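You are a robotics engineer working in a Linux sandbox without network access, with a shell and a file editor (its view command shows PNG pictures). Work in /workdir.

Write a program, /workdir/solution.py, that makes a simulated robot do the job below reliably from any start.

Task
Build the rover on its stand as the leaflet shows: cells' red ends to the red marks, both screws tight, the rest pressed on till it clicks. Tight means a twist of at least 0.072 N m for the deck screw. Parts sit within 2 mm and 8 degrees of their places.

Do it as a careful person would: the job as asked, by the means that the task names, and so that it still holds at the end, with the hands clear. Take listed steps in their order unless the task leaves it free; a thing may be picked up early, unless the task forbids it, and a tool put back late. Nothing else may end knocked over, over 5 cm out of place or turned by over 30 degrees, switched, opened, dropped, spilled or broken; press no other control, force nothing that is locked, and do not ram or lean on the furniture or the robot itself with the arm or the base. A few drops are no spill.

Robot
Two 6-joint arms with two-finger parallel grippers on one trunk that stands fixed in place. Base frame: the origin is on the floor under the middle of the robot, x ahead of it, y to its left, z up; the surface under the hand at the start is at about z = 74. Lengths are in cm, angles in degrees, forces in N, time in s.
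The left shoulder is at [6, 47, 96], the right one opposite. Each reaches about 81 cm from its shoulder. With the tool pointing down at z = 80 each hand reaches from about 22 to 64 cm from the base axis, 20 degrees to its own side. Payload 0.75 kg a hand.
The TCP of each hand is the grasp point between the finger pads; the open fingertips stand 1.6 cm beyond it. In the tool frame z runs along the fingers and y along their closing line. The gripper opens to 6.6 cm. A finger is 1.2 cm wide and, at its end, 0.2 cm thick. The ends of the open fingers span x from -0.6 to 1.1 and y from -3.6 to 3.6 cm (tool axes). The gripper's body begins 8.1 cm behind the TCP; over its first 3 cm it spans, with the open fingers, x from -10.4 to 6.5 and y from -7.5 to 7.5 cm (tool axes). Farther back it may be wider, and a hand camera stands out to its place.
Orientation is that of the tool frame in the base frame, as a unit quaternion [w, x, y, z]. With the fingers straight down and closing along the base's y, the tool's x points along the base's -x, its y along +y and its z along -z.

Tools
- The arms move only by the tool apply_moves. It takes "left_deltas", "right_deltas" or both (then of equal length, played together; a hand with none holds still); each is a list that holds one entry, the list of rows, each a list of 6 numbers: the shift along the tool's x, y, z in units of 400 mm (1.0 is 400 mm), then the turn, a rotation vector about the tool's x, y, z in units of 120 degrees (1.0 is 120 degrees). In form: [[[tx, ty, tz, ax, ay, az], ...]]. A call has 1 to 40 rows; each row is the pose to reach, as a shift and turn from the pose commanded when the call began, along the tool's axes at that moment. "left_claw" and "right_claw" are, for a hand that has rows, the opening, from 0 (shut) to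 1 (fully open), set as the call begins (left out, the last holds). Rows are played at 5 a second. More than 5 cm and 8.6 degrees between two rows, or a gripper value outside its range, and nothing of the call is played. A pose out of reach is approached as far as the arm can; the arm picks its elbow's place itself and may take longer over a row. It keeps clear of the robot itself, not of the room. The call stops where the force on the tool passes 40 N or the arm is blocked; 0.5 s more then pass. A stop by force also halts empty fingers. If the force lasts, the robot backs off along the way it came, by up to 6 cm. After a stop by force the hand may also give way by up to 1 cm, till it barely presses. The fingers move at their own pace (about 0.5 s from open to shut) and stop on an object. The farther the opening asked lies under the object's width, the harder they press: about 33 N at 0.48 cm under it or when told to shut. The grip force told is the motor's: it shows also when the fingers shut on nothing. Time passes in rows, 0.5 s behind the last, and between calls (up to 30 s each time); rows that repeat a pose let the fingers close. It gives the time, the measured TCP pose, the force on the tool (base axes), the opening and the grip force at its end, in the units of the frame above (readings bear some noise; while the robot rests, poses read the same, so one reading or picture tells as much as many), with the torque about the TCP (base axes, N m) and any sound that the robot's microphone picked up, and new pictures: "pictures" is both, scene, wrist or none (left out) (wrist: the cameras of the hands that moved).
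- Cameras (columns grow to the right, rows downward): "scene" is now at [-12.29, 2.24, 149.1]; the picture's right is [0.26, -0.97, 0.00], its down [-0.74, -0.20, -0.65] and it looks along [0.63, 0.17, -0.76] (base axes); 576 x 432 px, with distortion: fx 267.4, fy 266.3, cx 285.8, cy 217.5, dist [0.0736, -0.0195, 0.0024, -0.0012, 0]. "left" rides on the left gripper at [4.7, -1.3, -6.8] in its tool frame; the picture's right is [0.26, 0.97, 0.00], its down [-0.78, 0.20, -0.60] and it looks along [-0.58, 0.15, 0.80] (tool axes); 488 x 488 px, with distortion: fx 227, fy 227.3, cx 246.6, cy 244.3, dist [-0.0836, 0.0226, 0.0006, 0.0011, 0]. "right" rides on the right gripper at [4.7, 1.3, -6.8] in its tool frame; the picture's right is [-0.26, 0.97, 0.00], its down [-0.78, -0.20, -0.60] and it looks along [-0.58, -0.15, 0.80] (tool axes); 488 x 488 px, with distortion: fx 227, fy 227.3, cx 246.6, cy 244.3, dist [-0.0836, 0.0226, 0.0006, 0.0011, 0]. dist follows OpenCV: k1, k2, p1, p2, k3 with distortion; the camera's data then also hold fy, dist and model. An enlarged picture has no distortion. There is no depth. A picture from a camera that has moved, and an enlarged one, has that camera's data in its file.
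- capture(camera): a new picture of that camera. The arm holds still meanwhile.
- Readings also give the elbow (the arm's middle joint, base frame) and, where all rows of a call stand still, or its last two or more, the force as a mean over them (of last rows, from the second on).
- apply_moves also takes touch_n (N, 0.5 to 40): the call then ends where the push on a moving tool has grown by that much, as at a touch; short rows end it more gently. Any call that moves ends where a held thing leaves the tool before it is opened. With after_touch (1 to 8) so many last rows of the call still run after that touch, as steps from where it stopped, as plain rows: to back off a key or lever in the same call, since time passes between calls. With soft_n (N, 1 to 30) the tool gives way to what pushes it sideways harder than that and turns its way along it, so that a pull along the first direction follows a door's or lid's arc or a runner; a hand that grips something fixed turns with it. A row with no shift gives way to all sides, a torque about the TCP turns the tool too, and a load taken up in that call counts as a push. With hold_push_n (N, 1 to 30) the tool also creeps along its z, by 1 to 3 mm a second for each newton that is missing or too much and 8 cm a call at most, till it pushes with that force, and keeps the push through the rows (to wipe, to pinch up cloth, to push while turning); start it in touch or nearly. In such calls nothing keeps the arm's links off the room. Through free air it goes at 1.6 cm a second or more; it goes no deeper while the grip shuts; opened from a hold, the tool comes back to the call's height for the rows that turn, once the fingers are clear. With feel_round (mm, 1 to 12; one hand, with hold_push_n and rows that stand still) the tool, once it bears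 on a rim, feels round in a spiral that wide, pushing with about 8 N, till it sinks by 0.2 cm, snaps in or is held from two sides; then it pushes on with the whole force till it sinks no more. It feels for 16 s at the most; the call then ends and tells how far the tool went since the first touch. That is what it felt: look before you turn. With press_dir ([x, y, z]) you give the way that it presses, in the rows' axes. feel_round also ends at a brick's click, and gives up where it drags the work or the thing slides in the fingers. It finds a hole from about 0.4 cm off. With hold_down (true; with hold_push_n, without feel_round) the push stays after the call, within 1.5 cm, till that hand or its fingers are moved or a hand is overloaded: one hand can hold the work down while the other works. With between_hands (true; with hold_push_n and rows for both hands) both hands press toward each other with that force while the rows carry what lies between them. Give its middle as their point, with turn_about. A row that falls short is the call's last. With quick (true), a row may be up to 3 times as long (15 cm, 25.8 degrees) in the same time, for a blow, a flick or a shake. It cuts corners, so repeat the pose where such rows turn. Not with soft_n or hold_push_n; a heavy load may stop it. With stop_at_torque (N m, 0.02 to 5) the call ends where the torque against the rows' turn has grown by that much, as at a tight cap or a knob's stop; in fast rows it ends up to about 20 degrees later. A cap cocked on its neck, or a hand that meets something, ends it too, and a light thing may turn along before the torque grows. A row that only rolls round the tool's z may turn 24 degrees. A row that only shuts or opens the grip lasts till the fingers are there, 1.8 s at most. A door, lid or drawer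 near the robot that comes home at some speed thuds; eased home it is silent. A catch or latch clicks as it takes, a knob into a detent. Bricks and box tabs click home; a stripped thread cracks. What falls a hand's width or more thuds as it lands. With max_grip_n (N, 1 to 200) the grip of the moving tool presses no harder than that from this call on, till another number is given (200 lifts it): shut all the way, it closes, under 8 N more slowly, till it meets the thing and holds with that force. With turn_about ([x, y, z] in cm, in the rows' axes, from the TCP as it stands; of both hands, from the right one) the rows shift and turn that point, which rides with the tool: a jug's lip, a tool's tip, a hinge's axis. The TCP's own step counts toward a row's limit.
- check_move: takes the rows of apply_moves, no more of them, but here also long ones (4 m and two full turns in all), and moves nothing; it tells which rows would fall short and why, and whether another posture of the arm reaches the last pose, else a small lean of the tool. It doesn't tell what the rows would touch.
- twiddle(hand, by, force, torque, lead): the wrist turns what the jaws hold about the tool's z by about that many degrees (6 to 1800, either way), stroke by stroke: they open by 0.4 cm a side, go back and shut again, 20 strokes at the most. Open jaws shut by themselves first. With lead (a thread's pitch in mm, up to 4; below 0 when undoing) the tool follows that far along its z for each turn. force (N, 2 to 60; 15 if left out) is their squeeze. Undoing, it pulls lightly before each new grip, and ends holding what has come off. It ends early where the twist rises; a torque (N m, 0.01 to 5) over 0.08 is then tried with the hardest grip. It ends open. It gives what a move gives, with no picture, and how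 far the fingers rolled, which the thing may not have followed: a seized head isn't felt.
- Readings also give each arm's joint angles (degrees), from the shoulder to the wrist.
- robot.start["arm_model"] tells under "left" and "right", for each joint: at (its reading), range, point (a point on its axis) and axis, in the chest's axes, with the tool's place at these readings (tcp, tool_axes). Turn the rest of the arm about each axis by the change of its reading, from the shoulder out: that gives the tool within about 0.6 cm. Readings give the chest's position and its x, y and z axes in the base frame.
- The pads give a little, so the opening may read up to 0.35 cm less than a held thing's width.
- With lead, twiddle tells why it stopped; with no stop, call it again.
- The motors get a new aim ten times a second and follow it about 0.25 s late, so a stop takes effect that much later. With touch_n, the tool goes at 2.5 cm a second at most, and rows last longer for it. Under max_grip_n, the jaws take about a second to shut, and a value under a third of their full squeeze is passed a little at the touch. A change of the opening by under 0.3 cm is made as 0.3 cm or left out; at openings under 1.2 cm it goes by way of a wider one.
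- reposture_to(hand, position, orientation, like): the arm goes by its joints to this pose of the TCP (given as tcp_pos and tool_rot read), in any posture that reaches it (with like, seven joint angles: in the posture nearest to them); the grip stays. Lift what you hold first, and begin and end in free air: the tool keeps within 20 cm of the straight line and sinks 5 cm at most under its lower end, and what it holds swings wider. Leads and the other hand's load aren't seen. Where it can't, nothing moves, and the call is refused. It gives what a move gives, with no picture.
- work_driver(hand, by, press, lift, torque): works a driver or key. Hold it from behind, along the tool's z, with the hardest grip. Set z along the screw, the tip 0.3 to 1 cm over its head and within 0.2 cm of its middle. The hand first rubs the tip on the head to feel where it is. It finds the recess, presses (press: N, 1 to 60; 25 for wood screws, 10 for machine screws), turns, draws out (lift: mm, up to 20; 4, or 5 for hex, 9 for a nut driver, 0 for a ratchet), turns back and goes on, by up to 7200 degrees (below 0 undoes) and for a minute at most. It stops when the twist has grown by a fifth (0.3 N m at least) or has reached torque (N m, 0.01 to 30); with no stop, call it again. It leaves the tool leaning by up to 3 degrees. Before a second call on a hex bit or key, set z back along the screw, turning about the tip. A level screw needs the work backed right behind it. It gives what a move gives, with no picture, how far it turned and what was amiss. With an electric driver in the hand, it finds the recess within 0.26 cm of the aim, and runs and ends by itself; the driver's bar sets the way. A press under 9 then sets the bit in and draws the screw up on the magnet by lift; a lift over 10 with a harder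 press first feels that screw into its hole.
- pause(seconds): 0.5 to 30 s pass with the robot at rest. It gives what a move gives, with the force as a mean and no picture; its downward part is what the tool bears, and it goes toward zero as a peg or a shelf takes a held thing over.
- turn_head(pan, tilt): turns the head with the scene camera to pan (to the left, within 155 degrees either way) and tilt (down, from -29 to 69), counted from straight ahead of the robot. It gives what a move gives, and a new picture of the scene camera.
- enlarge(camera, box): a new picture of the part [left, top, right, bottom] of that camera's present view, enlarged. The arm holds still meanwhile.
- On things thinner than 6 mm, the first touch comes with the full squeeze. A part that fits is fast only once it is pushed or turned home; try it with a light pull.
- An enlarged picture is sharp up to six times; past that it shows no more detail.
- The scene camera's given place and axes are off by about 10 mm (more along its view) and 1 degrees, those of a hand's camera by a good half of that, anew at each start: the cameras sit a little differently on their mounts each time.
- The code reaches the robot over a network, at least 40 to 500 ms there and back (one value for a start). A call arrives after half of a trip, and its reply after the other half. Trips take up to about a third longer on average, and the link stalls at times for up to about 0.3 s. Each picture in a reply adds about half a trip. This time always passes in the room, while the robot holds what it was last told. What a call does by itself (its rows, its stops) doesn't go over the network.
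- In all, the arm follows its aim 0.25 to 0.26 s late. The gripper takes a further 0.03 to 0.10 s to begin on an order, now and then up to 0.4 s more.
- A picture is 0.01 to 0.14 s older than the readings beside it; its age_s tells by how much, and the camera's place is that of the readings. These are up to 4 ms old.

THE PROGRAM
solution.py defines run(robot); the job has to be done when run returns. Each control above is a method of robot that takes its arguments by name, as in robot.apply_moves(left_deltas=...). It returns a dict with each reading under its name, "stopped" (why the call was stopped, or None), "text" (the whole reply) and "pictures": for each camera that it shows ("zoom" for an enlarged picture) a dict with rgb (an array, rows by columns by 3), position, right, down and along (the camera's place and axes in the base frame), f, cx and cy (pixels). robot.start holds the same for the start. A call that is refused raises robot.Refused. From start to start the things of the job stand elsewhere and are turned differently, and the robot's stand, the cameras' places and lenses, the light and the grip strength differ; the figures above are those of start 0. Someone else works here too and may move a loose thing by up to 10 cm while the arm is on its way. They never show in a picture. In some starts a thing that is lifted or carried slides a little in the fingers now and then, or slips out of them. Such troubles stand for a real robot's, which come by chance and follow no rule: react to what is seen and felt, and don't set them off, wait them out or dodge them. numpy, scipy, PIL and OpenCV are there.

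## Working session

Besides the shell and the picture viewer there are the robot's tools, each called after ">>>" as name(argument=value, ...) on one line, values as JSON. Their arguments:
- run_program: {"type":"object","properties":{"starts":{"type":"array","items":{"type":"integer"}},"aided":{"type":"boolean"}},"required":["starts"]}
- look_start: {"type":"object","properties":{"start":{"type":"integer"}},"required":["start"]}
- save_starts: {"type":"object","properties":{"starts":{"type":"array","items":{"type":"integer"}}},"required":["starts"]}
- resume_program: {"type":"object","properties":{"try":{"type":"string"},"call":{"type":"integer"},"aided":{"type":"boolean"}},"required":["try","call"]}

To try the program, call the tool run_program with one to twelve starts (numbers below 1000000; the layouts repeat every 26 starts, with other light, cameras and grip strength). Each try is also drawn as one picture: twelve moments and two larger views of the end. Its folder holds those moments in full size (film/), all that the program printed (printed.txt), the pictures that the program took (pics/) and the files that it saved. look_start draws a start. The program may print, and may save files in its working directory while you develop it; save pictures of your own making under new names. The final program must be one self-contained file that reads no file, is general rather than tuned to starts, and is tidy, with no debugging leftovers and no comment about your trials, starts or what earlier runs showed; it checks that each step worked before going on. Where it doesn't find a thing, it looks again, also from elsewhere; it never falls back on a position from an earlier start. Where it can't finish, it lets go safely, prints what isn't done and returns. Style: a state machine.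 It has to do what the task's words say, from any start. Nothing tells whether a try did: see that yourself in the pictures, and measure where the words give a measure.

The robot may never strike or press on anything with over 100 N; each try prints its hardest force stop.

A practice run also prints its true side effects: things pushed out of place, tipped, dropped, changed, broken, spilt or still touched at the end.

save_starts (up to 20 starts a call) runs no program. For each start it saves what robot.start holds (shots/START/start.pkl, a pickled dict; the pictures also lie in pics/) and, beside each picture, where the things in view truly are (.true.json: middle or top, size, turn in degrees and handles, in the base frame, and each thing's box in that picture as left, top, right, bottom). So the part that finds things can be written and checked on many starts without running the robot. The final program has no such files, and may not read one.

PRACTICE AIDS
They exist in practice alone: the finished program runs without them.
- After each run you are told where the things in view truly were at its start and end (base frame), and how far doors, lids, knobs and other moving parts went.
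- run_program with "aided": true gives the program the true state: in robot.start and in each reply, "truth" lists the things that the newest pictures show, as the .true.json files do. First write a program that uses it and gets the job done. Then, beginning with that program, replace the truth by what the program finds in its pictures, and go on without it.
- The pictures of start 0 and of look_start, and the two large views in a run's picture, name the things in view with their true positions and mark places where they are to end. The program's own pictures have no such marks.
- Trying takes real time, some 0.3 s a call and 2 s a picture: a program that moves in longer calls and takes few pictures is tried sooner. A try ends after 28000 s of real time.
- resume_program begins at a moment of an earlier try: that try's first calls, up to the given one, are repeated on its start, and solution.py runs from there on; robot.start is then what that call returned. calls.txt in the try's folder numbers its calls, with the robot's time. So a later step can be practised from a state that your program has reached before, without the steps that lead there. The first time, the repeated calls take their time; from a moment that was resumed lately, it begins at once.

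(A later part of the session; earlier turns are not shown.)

```bash
cd /workdir && wc -l src/*.py dev/*.py && cat src/a_core.py src/b_geom.py
```

```text
   171 src/a_core.py
   156 src/b_geom.py
   182 src/c_shapes.py
   360 src/d_vision.py
   242 src/e_arm.py
   221 src/f_bench.py
   248 src/g_plan.py
    34 dev/bundle.py
   130 dev/core.py
     4 dev/d.py
    26 dev/e1.py
    32 dev/e2.py
    24 dev/e3.py
    15 dev/e4.py
    37 dev/e5.py
    19 dev/e6.py
    16 dev/e7.py
   117 dev/geom.py
    14 dev/hook.py
    11 dev/lg.py
    28 dev/m_chassis.py
    15 dev/m_driver.py
    42 dev/m_finger.py
    25 dev/m_finger2.py
    66 dev/m_parts.py
    30 dev/m_parts2.py
    16 dev/m_stand.py
     9 dev/m_stand2.py
     5 dev/mt.py
    42 dev/s.py
   113 dev/shapes.py
    15 dev/t1.py
    18 dev/t10.py
     9 dev/t2.py
    26 dev/t3.py
    13 dev/t4.py
    16 dev/t5.py
    22 dev/t6.py
    35 dev/t7.py
    26 dev/t8.py
    13 dev/t9.py
    93 dev/vis0.py
    55 dev/x0.py
    50 dev/x1.py
  2841 total
import functools
import heapq
import itertools

import cv2
import numpy as np
from numpy.lib.stride_tricks import sliding_window_view
from scipy import ndimage
from scipy.spatial import ConvexHull
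from scipy.spatial.transform import Rotation

# Lengths are in cm, angles in degrees, poses are 4 x 4 matrices.

HANDS = ("left", "right")
EX, EY, EZ = np.eye(3)


def pose(rot=None, at=(0, 0, 0)):
    out = np.eye(4)
    if rot is not None:
        out[:3, :3] = rot
    out[:3, 3] = at
    return out


def turn(x, y, z):
    """The rotation matrix of a rotation vector."""
    return cv2.Rodrigues(np.radians([x, y, z]))[0]


def rotvec(rot):
    return Rotation.from_matrix(rot[:3, :3]).as_rotvec(degrees=True)


def shift(x, y, z):
    return pose(None, (x, y, z))


def spin(x, y, z):
    return pose(turn(x, y, z))


def inv(t):
    return pose(t[:3, :3].T, -t[:3, :3].T @ t[:3, 3])


def apply(t, points):
    return np.asarray(points, float) @ t[:3, :3].T + t[:3, 3]


def unit(v):
    v = np.asarray(v, float)
    return v / np.maximum(np.linalg.norm(v, axis=-1, keepdims=True), 1e-12)


def norm(v):
    return float(np.linalg.norm(v))


def exp6(v):
    """The pose of a step: three shifts, then a rotation vector."""
    return pose(turn(*v[3:6]), v[:3])


def log6(t):
    return np.r_[t[:3, 3], rotvec(t)]


def nudged(t, point, step):
    """The pose after a step in the outer frame's axes, turned about a point."""
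    return shift(*(point + step[:3])) @ spin(*step[3:]) @ shift(*-point) @ t


def step_to(a, b, point):
    """The step from pose a to pose b, as seen at a point that is given in their own frame."""
    return np.r_[apply(b, point) - apply(a, point), rotvec(b[:3, :3] @ a[:3, :3].T)]


def between(a, b, count):
    """So many poses on the straight way from one pose to another, both included."""
    step = log6(inv(a) @ b)
    return np.array([a @ exp6(step * share) for share in np.linspace(0, 1, count)])


def angle_between(a, b):
    return float(np.degrees(np.arccos(np.clip(unit(a) @ unit(b), -1, 1))))


# ---------------------------------------------------------------- kinematics

SHOULDER = {"left": np.array([6.0, 47.0, 96.0]), "right": np.array([6.0, -47.0, 96.0])}
MIRROR = {"left": np.array([-1.0, 1, 1, -1, 1, -1]), "right": np.ones(6)}
UPPER_ARM, FOREARM, HAND_LENGTH = np.array([5.955, 0, 30.0]), 30.0, 19.97
JOINT_LOW = np.array([-170.0, -100, 16, -165, 13, -170])
JOINT_HIGH = np.array([170.0, 68, 172, 165, 123, 170])


def axis_turns(axis, degrees):
    """Rotation matrices about y (axis 1) or z (axis 2) for an array of angles."""
    c, s = np.cos(np.radians(degrees)), np.sin(np.radians(degrees))
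    i, j = (axis + 1) % 3, (axis + 2) % 3
    out = np.zeros(c.shape + (3, 3))
    out[..., axis, axis] = 1
    out[..., i, i] = out[..., j, j] = c
    out[..., j, i], out[..., i, j] = s, -s
    return out


def links(hand, joints):
    """Elbow, wrist, the forearm's axes and the tool's pose for joint angles (..., 6)."""
    q = np.asarray(joints, float) * MIRROR[hand]
    upper = axis_turns(2, q[..., 0]) @ axis_turns(1, q[..., 1])
    elbow = SHOULDER[hand] + upper @ UPPER_ARM
    fore = upper @ axis_turns(1, q[..., 2]) @ axis_turns(2, q[..., 3])
    wrist = elbow + fore[..., 2] * FOREARM
    tool = np.zeros(q.shape[:-1] + (4, 4))
    tool[..., :3, :3] = fore @ axis_turns(1, q[..., 4]) @ axis_turns(2, q[..., 5])
    tool[..., :3, 3] = wrist + tool[..., :3, 2] * HAND_LENGTH
    tool[..., 3, 3] = 1
    return elbow, wrist, fore, tool


def forward(hand, joints):
    return links(hand, joints)[3]


def inverse(hand, tool):
    """Joint angles (..., 6) for tool poses; NaN where the arm is too short."""
    rot = tool[..., :3, :3]
    w = tool[..., :3, 3] - rot[..., 2] * HAND_LENGTH - SHOULDER[hand]
    radius, upper = np.hypot(w[..., 0], w[..., 1]), norm(UPPER_ARM)
    cos = (radius ** 2 + w[..., 2] ** 2 - upper ** 2 - FOREARM ** 2) / (2 * upper * FOREARM)
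    bend = np.arccos(np.where(abs(cos) <= 1, cos, np.nan))
    lean = np.arctan2(radius, w[..., 2]) - np.arctan2(FOREARM * np.sin(bend), upper + FOREARM * np.cos(bend))
    waist, kink = np.arctan2(w[..., 1], w[..., 0]), np.arctan2(UPPER_ARM[0], UPPER_ARM[2])
    fore = axis_turns(2, np.degrees(waist)) @ axis_turns(1, np.degrees(lean + bend))
    m = np.swapaxes(fore, -1, -2) @ rot
    q = [waist, lean - kink, bend + kink, np.arctan2(m[..., 1, 2], m[..., 0, 2]),
         np.arccos(np.clip(m[..., 2, 2], -1, 1)), np.arctan2(m[..., 2, 1], -m[..., 2, 0])]
    return np.degrees(np.stack(q, -1)) * MIRROR[hand]


def joint_margin(joints):
    """Degrees to the nearest joint limit; negative outside the limits or out of reach."""
    return np.nan_to_num(np.minimum(joints - JOINT_LOW, JOINT_HIGH - joints), nan=-99.0).min(-1)


def joint_torques(hand, joints, point, force):
    """The torques (N m) with which the joints give a force (N) at a point of the tool's frame."""
    elbow, wrist, fore, tool = links(hand, joints)
    waist = np.radians(joints[..., 0] * MIRROR[hand][0])
    across = np.stack([-np.sin(waist), np.cos(waist), 0 * waist], -1)
    at = tool[..., :3, :3] @ point + tool[..., :3, 3]
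    axes = (EZ, across, across, fore[..., 2], fore[..., 1], tool[..., :3, 2])
    pivots = (SHOULDER[hand], SHOULDER[hand], elbow, wrist, wrist, wrist)
    return np.stack([(a * np.cross(at - p, force)).sum(-1) for a, p in zip(axes, pivots)], -1) * MIRROR[hand] / 100


def rates(function, values, point, indices=None):
    """How a pose, seen at one of its points, steps with each of the values that it depends on."""
    now, out = function(values), np.zeros((6, len(values)))
    for k in range(len(values)) if indices is None else indices:
        out[:, k] = step_to(now, function(values + 0.01 * (np.arange(len(values)) == k)), point) / 0.01
    return out


def path_lengths(poses, shift_unit, turn_unit):
    """The lengths of the steps between poses, counted in the larger of their shifts and turns."""
    shifts = np.linalg.norm(np.diff(poses[:, :3, 3], axis=0), axis=1)
    cos = (np.einsum("nij,nij->n", poses[1:, :3, :3], poses[:-1, :3, :3]) - 1) / 2
    return np.maximum(shifts / shift_unit, np.degrees(np.arccos(np.clip(cos, -1, 1))) / turn_unit)


# ---------------------------------------------------------------- solids

COLOURS = ("table", "black", "grey", "steel", "teal", "yellow", "orange", "red", "green", "sky", "navy", "wood")
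TO_X, TO_Y = spin(0, 90, 0), spin(-90, 0, 0)  # these turn a solid's z axis into x and into y


def solid(points, colour, crease=50.0):
    """A convex solid in a list of its own. Edges flatter than the crease show only as outlines."""
    return [(np.array(points, float), colour, crease)]


def box(xs, ys, zs, colour, bevel=0.0):
    corners = np.array(list(itertools.product(xs, ys, zs)), float)
    if not bevel:
        return solid(corners, colour)
    inward = bevel * np.sign(corners.mean(0) - corners)
    return solid(np.vstack([corners + inward * (1 - axis) for axis in np.eye(3)]), colour)


def prism(outline, zs, colour):
    return solid([(x, y, z) for z in zs for x, y in outline], colour)


def lathe(profile, colour, at=(0, 0), sides=24):
    """A round solid about z from (radius, z) pairs."""
    a = np.arange(sides) * 2 * np.pi / sides
    grow = 2 / (1 + np.cos(np.pi / sides))
    return solid(np.vstack([np.c_[at[0] + grow * r * np.cos(a), at[1] + grow * r * np.sin(a), np.full(sides, z)]
                            for r, z in profile]), colour)


def rod(radius, zs, colour, at=(0, 0), sides=16):
    return lathe([(radius, z) for z in zs], colour, at, sides)


def spot(radius, z, colour, at=(0, 0)):
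    """A round mark, or the mouth of a hole."""
    return rod(radius, (z - 0.003, z + 0.003), colour, at)


def rounded(half_x, half_y, radius):
    """The outline of a rectangle with round corners."""
    a = np.radians([90 * k + step for k in range(4) for step in (0, 30, 60, 90)])
    signs = np.repeat([(1, 1), (-1, 1), (-1, -1), (1, -1)], 4, axis=0)
    return signs * [half_x - radius, half_y - radius] + radius * np.c_[np.cos(a), np.sin(a)]


def moved(t, solids):
    return [(apply(t, points), colour, crease) for points, colour, crease in solids]


def mirrored(solids, axis):
    """The solids and their mirror images."""
    return solids + moved(pose(np.diag(1 - 2 * np.eye(3)[axis])), solids)


def frame(centre, half_x, half_y, wall, height, colour):
    """Four walls round a pocket."""
    walls = mirrored(box((half_x, half_x + wall), (-half_y - wall, half_y + wall), (0, height), colour), 0)
    walls += mirrored(box((-half_x, half_x), (half_y, half_y + wall), (0, height), colour), 1)
    return moved(shift(*centre, 0), walls)


class Shape:
    """A rigid thing of convex solids, with its faces and edges."""

    def __init__(self, solids):
        self.points = np.vstack([s[0] for s in solids])
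        self.starts = np.cumsum([0] + [len(s[0]) for s in solids])[:-1]
        self.colours = np.array([COLOURS.index(s[1]) for s in solids])
        self.bounds = np.array([(s[0].min(0), s[0].max(0)) for s in solids])
        self.low, self.high = self.points.min(0), self.points.max(0)
        self.centre, self.radius = (self.low + self.high) / 2, norm(self.high - self.low) / 2
        self.planes, ends, normals, sharp = [], [], [], []
        for start, (points, _, crease) in zip(self.starts, solids):
            hull = ConvexHull(points)
            self.planes.append(np.unique(hull.equations.round(6) + 0.0, axis=0))
            face, corner = np.nonzero(hull.neighbors > np.arange(len(hull.neighbors))[:, None])
            pair = hull.equations[np.c_[face, hull.neighbors[face, corner]], :3]
            cos = (pair[:, 0] * pair[:, 1]).sum(1)
            real = cos < 0.9999
            ends.append(start + hull.simplices[face[:, None], (corner[:, None] + [1, 2]) % 3][real])
            normals.append(pair[real])
            sharp.append(cos[real] < np.cos(np.radians(crease)))
        self.ends, self.normals, self.sharp = np.vstack(ends), np.vstack(normals), np.concatenate(sharp)

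    def hull(self):
        """A few dozen points that are spread over the shape's edges."""
        a, b = self.points[self.ends[:, 0]], self.points[self.ends[:, 1]]
        points = np.vstack([a + (b - a) * share for share in np.linspace(0, 1, 9)])
        chosen, far = [], np.linalg.norm(points - self.centre, axis=1)
        for _ in range(48):
            chosen.append(points[far.argmax()])
            far = np.minimum(far, np.linalg.norm(points - chosen[-1], axis=1))
        return np.array(chosen)

    def field(self):
        """The signed distance on a grid round the shape: its origin, its pitch and its values."""
        pitch = np.maximum((self.high - self.low) / 130, 0.1)
        origin, reach = self.low - 0.8, 3.0 if self.radius < 10 else 8.0
        values = np.full(np.ceil((self.high - self.low + 1.6) / pitch).astype(int) + 1, reach, np.float32)
        for (low, high), planes in zip(self.bounds, self.planes):
            first = np.maximum((low - reach - origin) / pitch, 0).astype(int)
            last = np.minimum((high + reach - origin) / pitch + 2, values.shape).astype(int)
            axes = np.ix_(*[np.float32(origin[k] + pitch[k] * np.arange(first[k], last[k])) for k in range(3)])
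            out = np.sqrt(sum(np.maximum(np.maximum(np.float32(low[k]) - a, a - np.float32(high[k])), 0) ** 2
                              for k, a in enumerate(axes)))
            out[out == 0] = -reach
            for a, b, c, d in planes.astype(np.float32):
                np.maximum(out, a * axes[0] + b * axes[1] + d + c * axes[2], out=out)
            block = values[tuple(map(slice, first, last))]
            np.minimum(block, out, out=block)
        return origin, pitch, values

    def distance(self, points):
        """The signed distance of points (n, 3) from the shape, or a little less."""
        origin, pitch, values = self.field
        within = np.clip(points, self.low - 0.8, self.high + 0.8)
        near = ndimage.map_coordinates(values, ((within - origin) / pitch).T, order=1, mode="nearest")
        beyond = np.linalg.norm(points - within, axis=1)
        boxed = np.linalg.norm(points - np.clip(points, self.low, self.high), axis=1)
        return np.where(beyond > 0, np.maximum(np.hypot(near, beyond), boxed), near)


def cast(things, rays):
    """What rays (x, y, 1) from a camera meet among (shape, pose in the camera's frame) pairs.

    Gives the inverse depth, the index of the thing (-1 for none), its colour and its normal."""
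    count = len(rays)
    near, which, colour, normal = np.zeros(count), np.full(count, -1), np.full(count, -1), np.zeros((count, 3))
    rx, ry = rays[:, 0].copy(), rays[:, 1].copy()
    left, right, top, bottom = rx.min(), rx.max(), ry.min(), ry.max()
    for index, (shape, t) in enumerate(things):
        p = apply(t, shape.points)
        flat = p[:, :2] / np.maximum(p[:, 2:], 0.05)
        low, high = np.minimum.reduceat(flat, shape.starts), np.maximum.reduceat(flat, shape.starts)
        eye = inv(t)[:3, 3]
        for k in np.nonzero((high[:, 0] > left) & (low[:, 0] < right) & (high[:, 1] > top) & (low[:, 1] < bottom))[0]:
            some = np.nonzero((rx > low[k, 0]) & (rx < high[k, 0]) & (ry > low[k, 1]) & (ry < high[k, 1]))[0]
            planes = shape.planes[k]
            side = planes[:, :3] @ eye + planes[:, 3] + 1e-9
            front = side > 0
            if not len(some) or not front.any():
                continue
            n = planes[:, :3] @ t[:3, :3].T
            w = rays[some] @ (n / -side[:, None]).T
            entry = w[:, front]
            face, depth = entry.argmin(1), entry.min(1)
            hit = (depth > w[:, ~front].max(1, initial=0.0)) & (depth > near[some])
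            some = some[hit]
            near[some], which[some], colour[some], normal[some] = depth[hit], index, shape.colours[k], n[front][face[hit]]
    return near, which, colour, normal
```

```bash
cd /workdir && cat src/c_shapes.py
```

```text
# ---------------------------------------------------------------- the kit
# The rover's frame: x to the right, y to its rear, z up from the chassis plate's top.
# Each part's frame is parallel to it when the part is fitted (the left motor, wheel and cell are turned).

TABLE_TOP, PLATE_HEIGHT, DECK_TOP = 74.0, 3.0, 4.0
SCREW_HOLES = ((-1.8, -6.2), (1.1, 6.7))


def peg(radius, zs, colour, at):
    return lathe([(radius, zs[0]), (radius, zs[1] - 0.12), (radius - 0.1, zs[1])], colour, at, 12)


def chassis_solids():
    side = frame((3.6, 3.975), 0.957, 3.165, 0.305, 0.745, "teal") + peg(0.295, (0, 0.9), "teal", (4.2, -6.4))
    for x, y in itertools.product((2.17, 5.03), (1.42, 2.98)):
        side += box((x - 0.165, x + 0.165), (y - 0.1, y + 0.1), (0, 0.58), "teal")
    out = prism(rounded(5.39, 7.49, 0.15) + [0, 0.29], (-0.3, 0), "teal") + mirrored(side, 0)
    for sign, y in ((-1, -1.0), (1, -4.1)):
        out += frame((0, y), 3.343, 0.946, 0.256, 0.795, "black")
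        out += box((sign * 3.7, sign * 5.2), (y - 0.7, y + 0.7), (0, 0.01), "red")
    for x, y in SCREW_HOLES:
        out += mirrored(box((x - 0.545, x + 0.545), (y - 0.545, y + 0.545), (0, 3.2), "teal"), 0)
        out += spot(0.422, 3.2, "yellow", (x, y)) + spot(0.228, 3.203, "black", (x, y))
        out += peg(0.25, (3.2, 4.0), "teal", (-x, y))
    return out


def motor_solids():
    def can(radius, flat, ys, colour):
        a = np.linspace(-1, 1, 7) * np.arcsin(flat / radius)
        return solid([(radius * np.sin(k), y, s * radius * np.cos(k)) for y in ys for k in a for s in (1, -1)], colour, 30)

    return (box((-0.935, 0.935), (-0.635, 3.08), (-1.125, 1.125), "yellow", 0.155)
            + can(1.12, 0.91, (-2.74, -0.635), "steel") + can(1.02, 0.75, (-3.08, -2.74), "black")
            + moved(shift(0, 1.975, 0) @ TO_X, peg(0.27, (0.935, 2.32), "table", (0, 0))))


def clip_solids():
    leg = solid([(x, s * y, z) for x in (1.29, 1.7) for s in (1, -1) for y, z in ((0.5, 0), (0.6, 0.2), (0.6, 2.28))],
                "orange")
    return box((-1.7, 1.7), (-0.6, 0.6), (2.28, 2.7), "orange", 0.08) + mirrored(leg, 0)


def cell_solids():
    def drum(z0, z1, colour):
        return lathe([(0.805, z0), (0.925, z0 + 0.12), (0.925, z1 - 0.12), (0.805, z1)], colour)

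    return moved(TO_X, drum(-3.24, 2.48, "sky") + drum(2.48, 3.24, "red") + spot(0.4, 3.26, "steel"))


def bumper_solids():
    block = box((3.5, 4.9), (-1.1, 0.7), (0, 1.25), "black", 0.04) + spot(0.32, 1.25, "black", (4.2, 0))
    return box((-5.37, 5.37), (-1.585, -0.96), (0, 1.6), "black", 0.15) + mirrored(block, 0)


def deck_solids():
    out = prism(rounded(2.895, 7.3, 0.42) + [0, 0.3], (-0.8, 0), "grey") + peg(0.25, (0, 0.8), "grey", (0, 4.74))
    for hole in SCREW_HOLES:
        out += mirrored(spot(0.262, 0, "black", hole), 0)
    for x, colour in ((2.0, "red"), (-2.0, "green")):
        out += spot(0.795, 0, colour, (x, -3.1)) + peg(0.24, (0, 0.7), "grey", (x, -3.1))
    for half, y, top in ((0.59, 2.7, 0.6), (0.59, -1.3, 0.6), (0.79, -5.08, 0.7)):
        out += box((-half, half), (y - 0.15, y + 0.15), (0, top), "grey", 0.05)
    return out


def screw_solids():
    return (lathe([(0.45, 0), (0.45, 0.33), (0.38, 0.41)], "steel", sides=16)
            + lathe([(0.15, -1.27), (0.23, -1.17), (0.23, 0)], "steel", sides=12))


def controller_solids():
    return (box((-1.9, 1.9), (-2.8, 2.8), (0, 1.0), "black") + box((-1.87, 1.87), (-2.77, 2.77), (1.0, 1.04), "navy")
            + box((-0.47, 0.47), (2.08, 2.85), (1.04, 1.42), "steel")
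            + box((-0.51, 0.51), (-0.6, 0.42), (1.04, 1.17), "black"))


def shield_solids():
    return (mirrored(box((1.155, 1.7), (-1.71, 1.71), (0, 0.85), "black"), 0)
            + box((-1.7, 1.7), (-1.76, 1.76), (0.85, 0.97), "red")
            + mirrored(box((-1.0, 1.0), (1.0, 1.71), (0.97, 1.7), "green", 0.07), 1)
            + box((-0.7, 0.7), (-0.7, 0.7), (0.97, 1.8), "black", 0.07))


def sonar_solids():
    eye = moved(shift(1.31, 0, 2.12) @ TO_Y, rod(0.8, (-0.73, -0.02), "steel"))
    return (box((-1.39, 1.39), (-0.59, 0.59), (0, 1.05), "orange") + box((-0.85, 0.85), (-0.2, 0.2), (-0.003, 0), "black")
            + box((-2.25, 2.25), (-0.02, 0.29), (1.05, 3.12), "navy") + mirrored(eye, 0))


def dome_solids(colour):
    return lathe([(0.65, 0), (0.65, 1.48), (0.51, 2.0)], colour)


def antenna_solids():
    return (lathe([(0.785, 0), (0.785, 1.6), (0.287, 2.215)], "black")
            + lathe([(0.287, 2.215), (0.216, 5.8), (0.09, 6.0)], "black", sides=12))


def wheel_solids():
    tyre = lathe([(2.43, 0), (2.6, 0.17), (2.6, 1.69), (2.43, 1.86)], "black", sides=40)
    return moved(TO_X, tyre + rod(0.605, (-0.52, 0), "yellow") + spot(0.28, -0.52, "black")
                 + rod(1.79, (1.86, 1.88), "yellow", sides=32) + spot(0.49, 1.88, "grey"))


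def driver_solids():
    """The electric driver, from the tip of its bit."""
    return (lathe([(0.05, 0), (0.29, 0.5), (0.29, 7.0)], "steel", sides=12) + rod(1.43, (7.0, 8.75), "black")
            + box((-2.09, 2.09), (-2.09, 2.09), (8.75, 19.8), "red", 0.47)
            + mirrored(box((2.0, 2.11), (-1.32, 1.32), (10.2, 16.7), "black"), 0)
            + box((-0.39, 0.39), (-3.1, 0), (7.5, 8.3), "red"))


def stand_solids():
    cheek = box((5.45, 5.85), (-0.8, 0.8), (-2.8, 0), "steel")
    return (box((-4.93, 4.93), (-8.07, 8.77), (-3, -2.75), "steel") + box((-4, 4), (-5.5, 2.5), (-2.75, -0.3), "black")
            + mirrored(moved(shift(0, -3.7, 0), cheek) + moved(shift(0, 0.5, 0), cheek), 0)
            + box((-1, 1), (-7.68, -7.28), (-2.8, 0), "steel") + box((-1, 1), (7.9, 8.3), (-2.8, 0), "steel"))


def leaflet_solids():
    """The board with the leaflet's grid and its darkest pictures, from the middle of its front edge."""
    def printed(outline, colour):
        return prism(outline, (0, 0.02), colour)

    out = box((-21, 21), (0, 29.7), (-0.5, 0), "table") + box((-21, 21), (-0.3, 0), (-0.5, 0), "black")
    for y in (0.8, 9.5, 18.1, 26.8):
        out += box((-20, 20), (y - 0.04, y + 0.04), (0, 0.02), "table")
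    for x in (-20, -12, -4, 4, 12, 20):
        out += box((x - 0.04, x + 0.04), (9.5 if x > 0 else 0.8, 26.8), (0, 0.02), "table")
    out += printed([(-19.7, 20.9), (-16, 23.5), (-12.4, 21.2), (-15.7, 19)], "teal")
    out += printed([(5.7, 22.4), (7.1, 23.8), (10.2, 22.6), (9, 20.8)], "sky")
    return moved(shift(0, 0, 0.3) @ spin(60.5, 0, 0), out) + box((-21, 21), (1, 15), (0, 0.4), "table")


def finger_solids(opening):
    """The fingers in the frame of their tips: first their ends, then their roots."""
    def section(back, grow=0.0):
        return [(x, opening / 2 + y, -back) for x in (-0.5 - 0.365 * back - grow, 0.5 + 0.195 * back + grow)
                for y in (0.103 * back, 0.143 + 0.448 * back + grow)]

    root = solid(section(4.0, 0.05) + section(7.0, 0.2) + [(x, y, -9.7) for x, y, _ in section(5.5)], "black")
    return mirrored(solid(section(0) + section(4.2), "black", 30), 1), mirrored(root, 1)


SOLIDS = {"chassis": chassis_solids(), "motor": motor_solids(), "clip": clip_solids(), "cell": cell_solids(),
          "bumper": bumper_solids(), "deck": deck_solids(), "screw": screw_solids(),
          "controller": controller_solids(), "shield": shield_solids(), "sonar": sonar_solids(),
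          "red dome": dome_solids("red"), "green dome": dome_solids("green"), "antenna": antenna_solids(),
          "wheel": wheel_solids(), "driver": driver_solids(), "stand": stand_solids(), "leaflet": leaflet_solids(),
          "holder": box((-5.28, 5.28), (-3.5, 3.5), (0, 7.07), "wood") + spot(0.5, 7.07, "black"),
          "platform": box((-30, 14.5), (-75, 75), (74, 84), "black"), "turret": rod(7, (-12, -1), "black")}
IN_HOLDER = shift(0, 0, 3.0)
SOLIDS["driver in holder"] = SOLIDS["holder"] + moved(IN_HOLDER, SOLIDS["driver"])
SHAPES = {name: Shape(solids) for name, solids in SOLIDS.items()}


def resting(kind, down, raised=0.0):
    """The pose of a part that lies on the face nearest to a direction, with its centre over the origin."""
    shape = SHAPES[kind]
    faces = ConvexHull(shape.points).equations
    face = faces[(faces[:, :3] @ unit(down)).argmax()]
    t = pose(Rotation.align_vectors([-EZ], [face[:3]])[0].as_matrix())
    return shift(*-apply(t, shape.centre)[:2], raised - face[3]) @ t


# For each kind of part: the colour to look for, and how it can lie. First come the ways in which the kit is laid out.
LOOKS = {"motor": ("yellow", [-EZ, EZ], [-EX]), "clip": ("orange", [EY], [-EZ, EZ, EX]), "cell": ("sky", [-EZ], []),
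         "bumper": ("black", [-EZ], [(0, 0.2, 1), -EY, EY]), "deck": ("grey", [-EZ], []),
         "screw": ("steel", [(0, 1, -0.2)], [EZ]), "controller": ("navy", [-EZ], [EZ, EX, -EX]),
         "shield": ("green", [-EZ], [EZ, EX]), "sonar": ("navy", [(0, -1, -0.08)], [-EZ, (0, 1, 0.15)]),
         "red dome": ("red", [EY], [-EZ]), "green dome": ("green", [EY], [-EZ]), "antenna": ("black", [EY], [-EZ]),
         "wheel": ("black", [-EZ], [EX, (-1, 0, -0.25)])}
TABLE_RESTS = {kind: [(resting(kind, down), 0.0 if k < len(usual) else 0.5) for k, down in enumerate(usual + rare)]
               for kind, (_, usual, rare) in LOOKS.items()}
PROPPED = {"wheel": [resting("wheel", -EZ, 0.4)], "deck": [resting("deck", -EZ, 1.2)]}
USUAL_RESTS = {kind: [t for t, risk in rests if not risk] + PROPPED.get(kind, []) for kind, rests in TABLE_RESTS.items()}
RESTS = {kind: USUAL_RESTS[kind] + [t for t, risk in rests if risk] for kind, rests in TABLE_RESTS.items()}
KIT = {"deck": 1, "wheel": 2, "motor": 2, "cell": 2, "controller": 1, "sonar": 1, "shield": 1, "clip": 2, "red dome": 1,
       "green dome": 1, "bumper": 1, "antenna": 1, "screw": 2}
```

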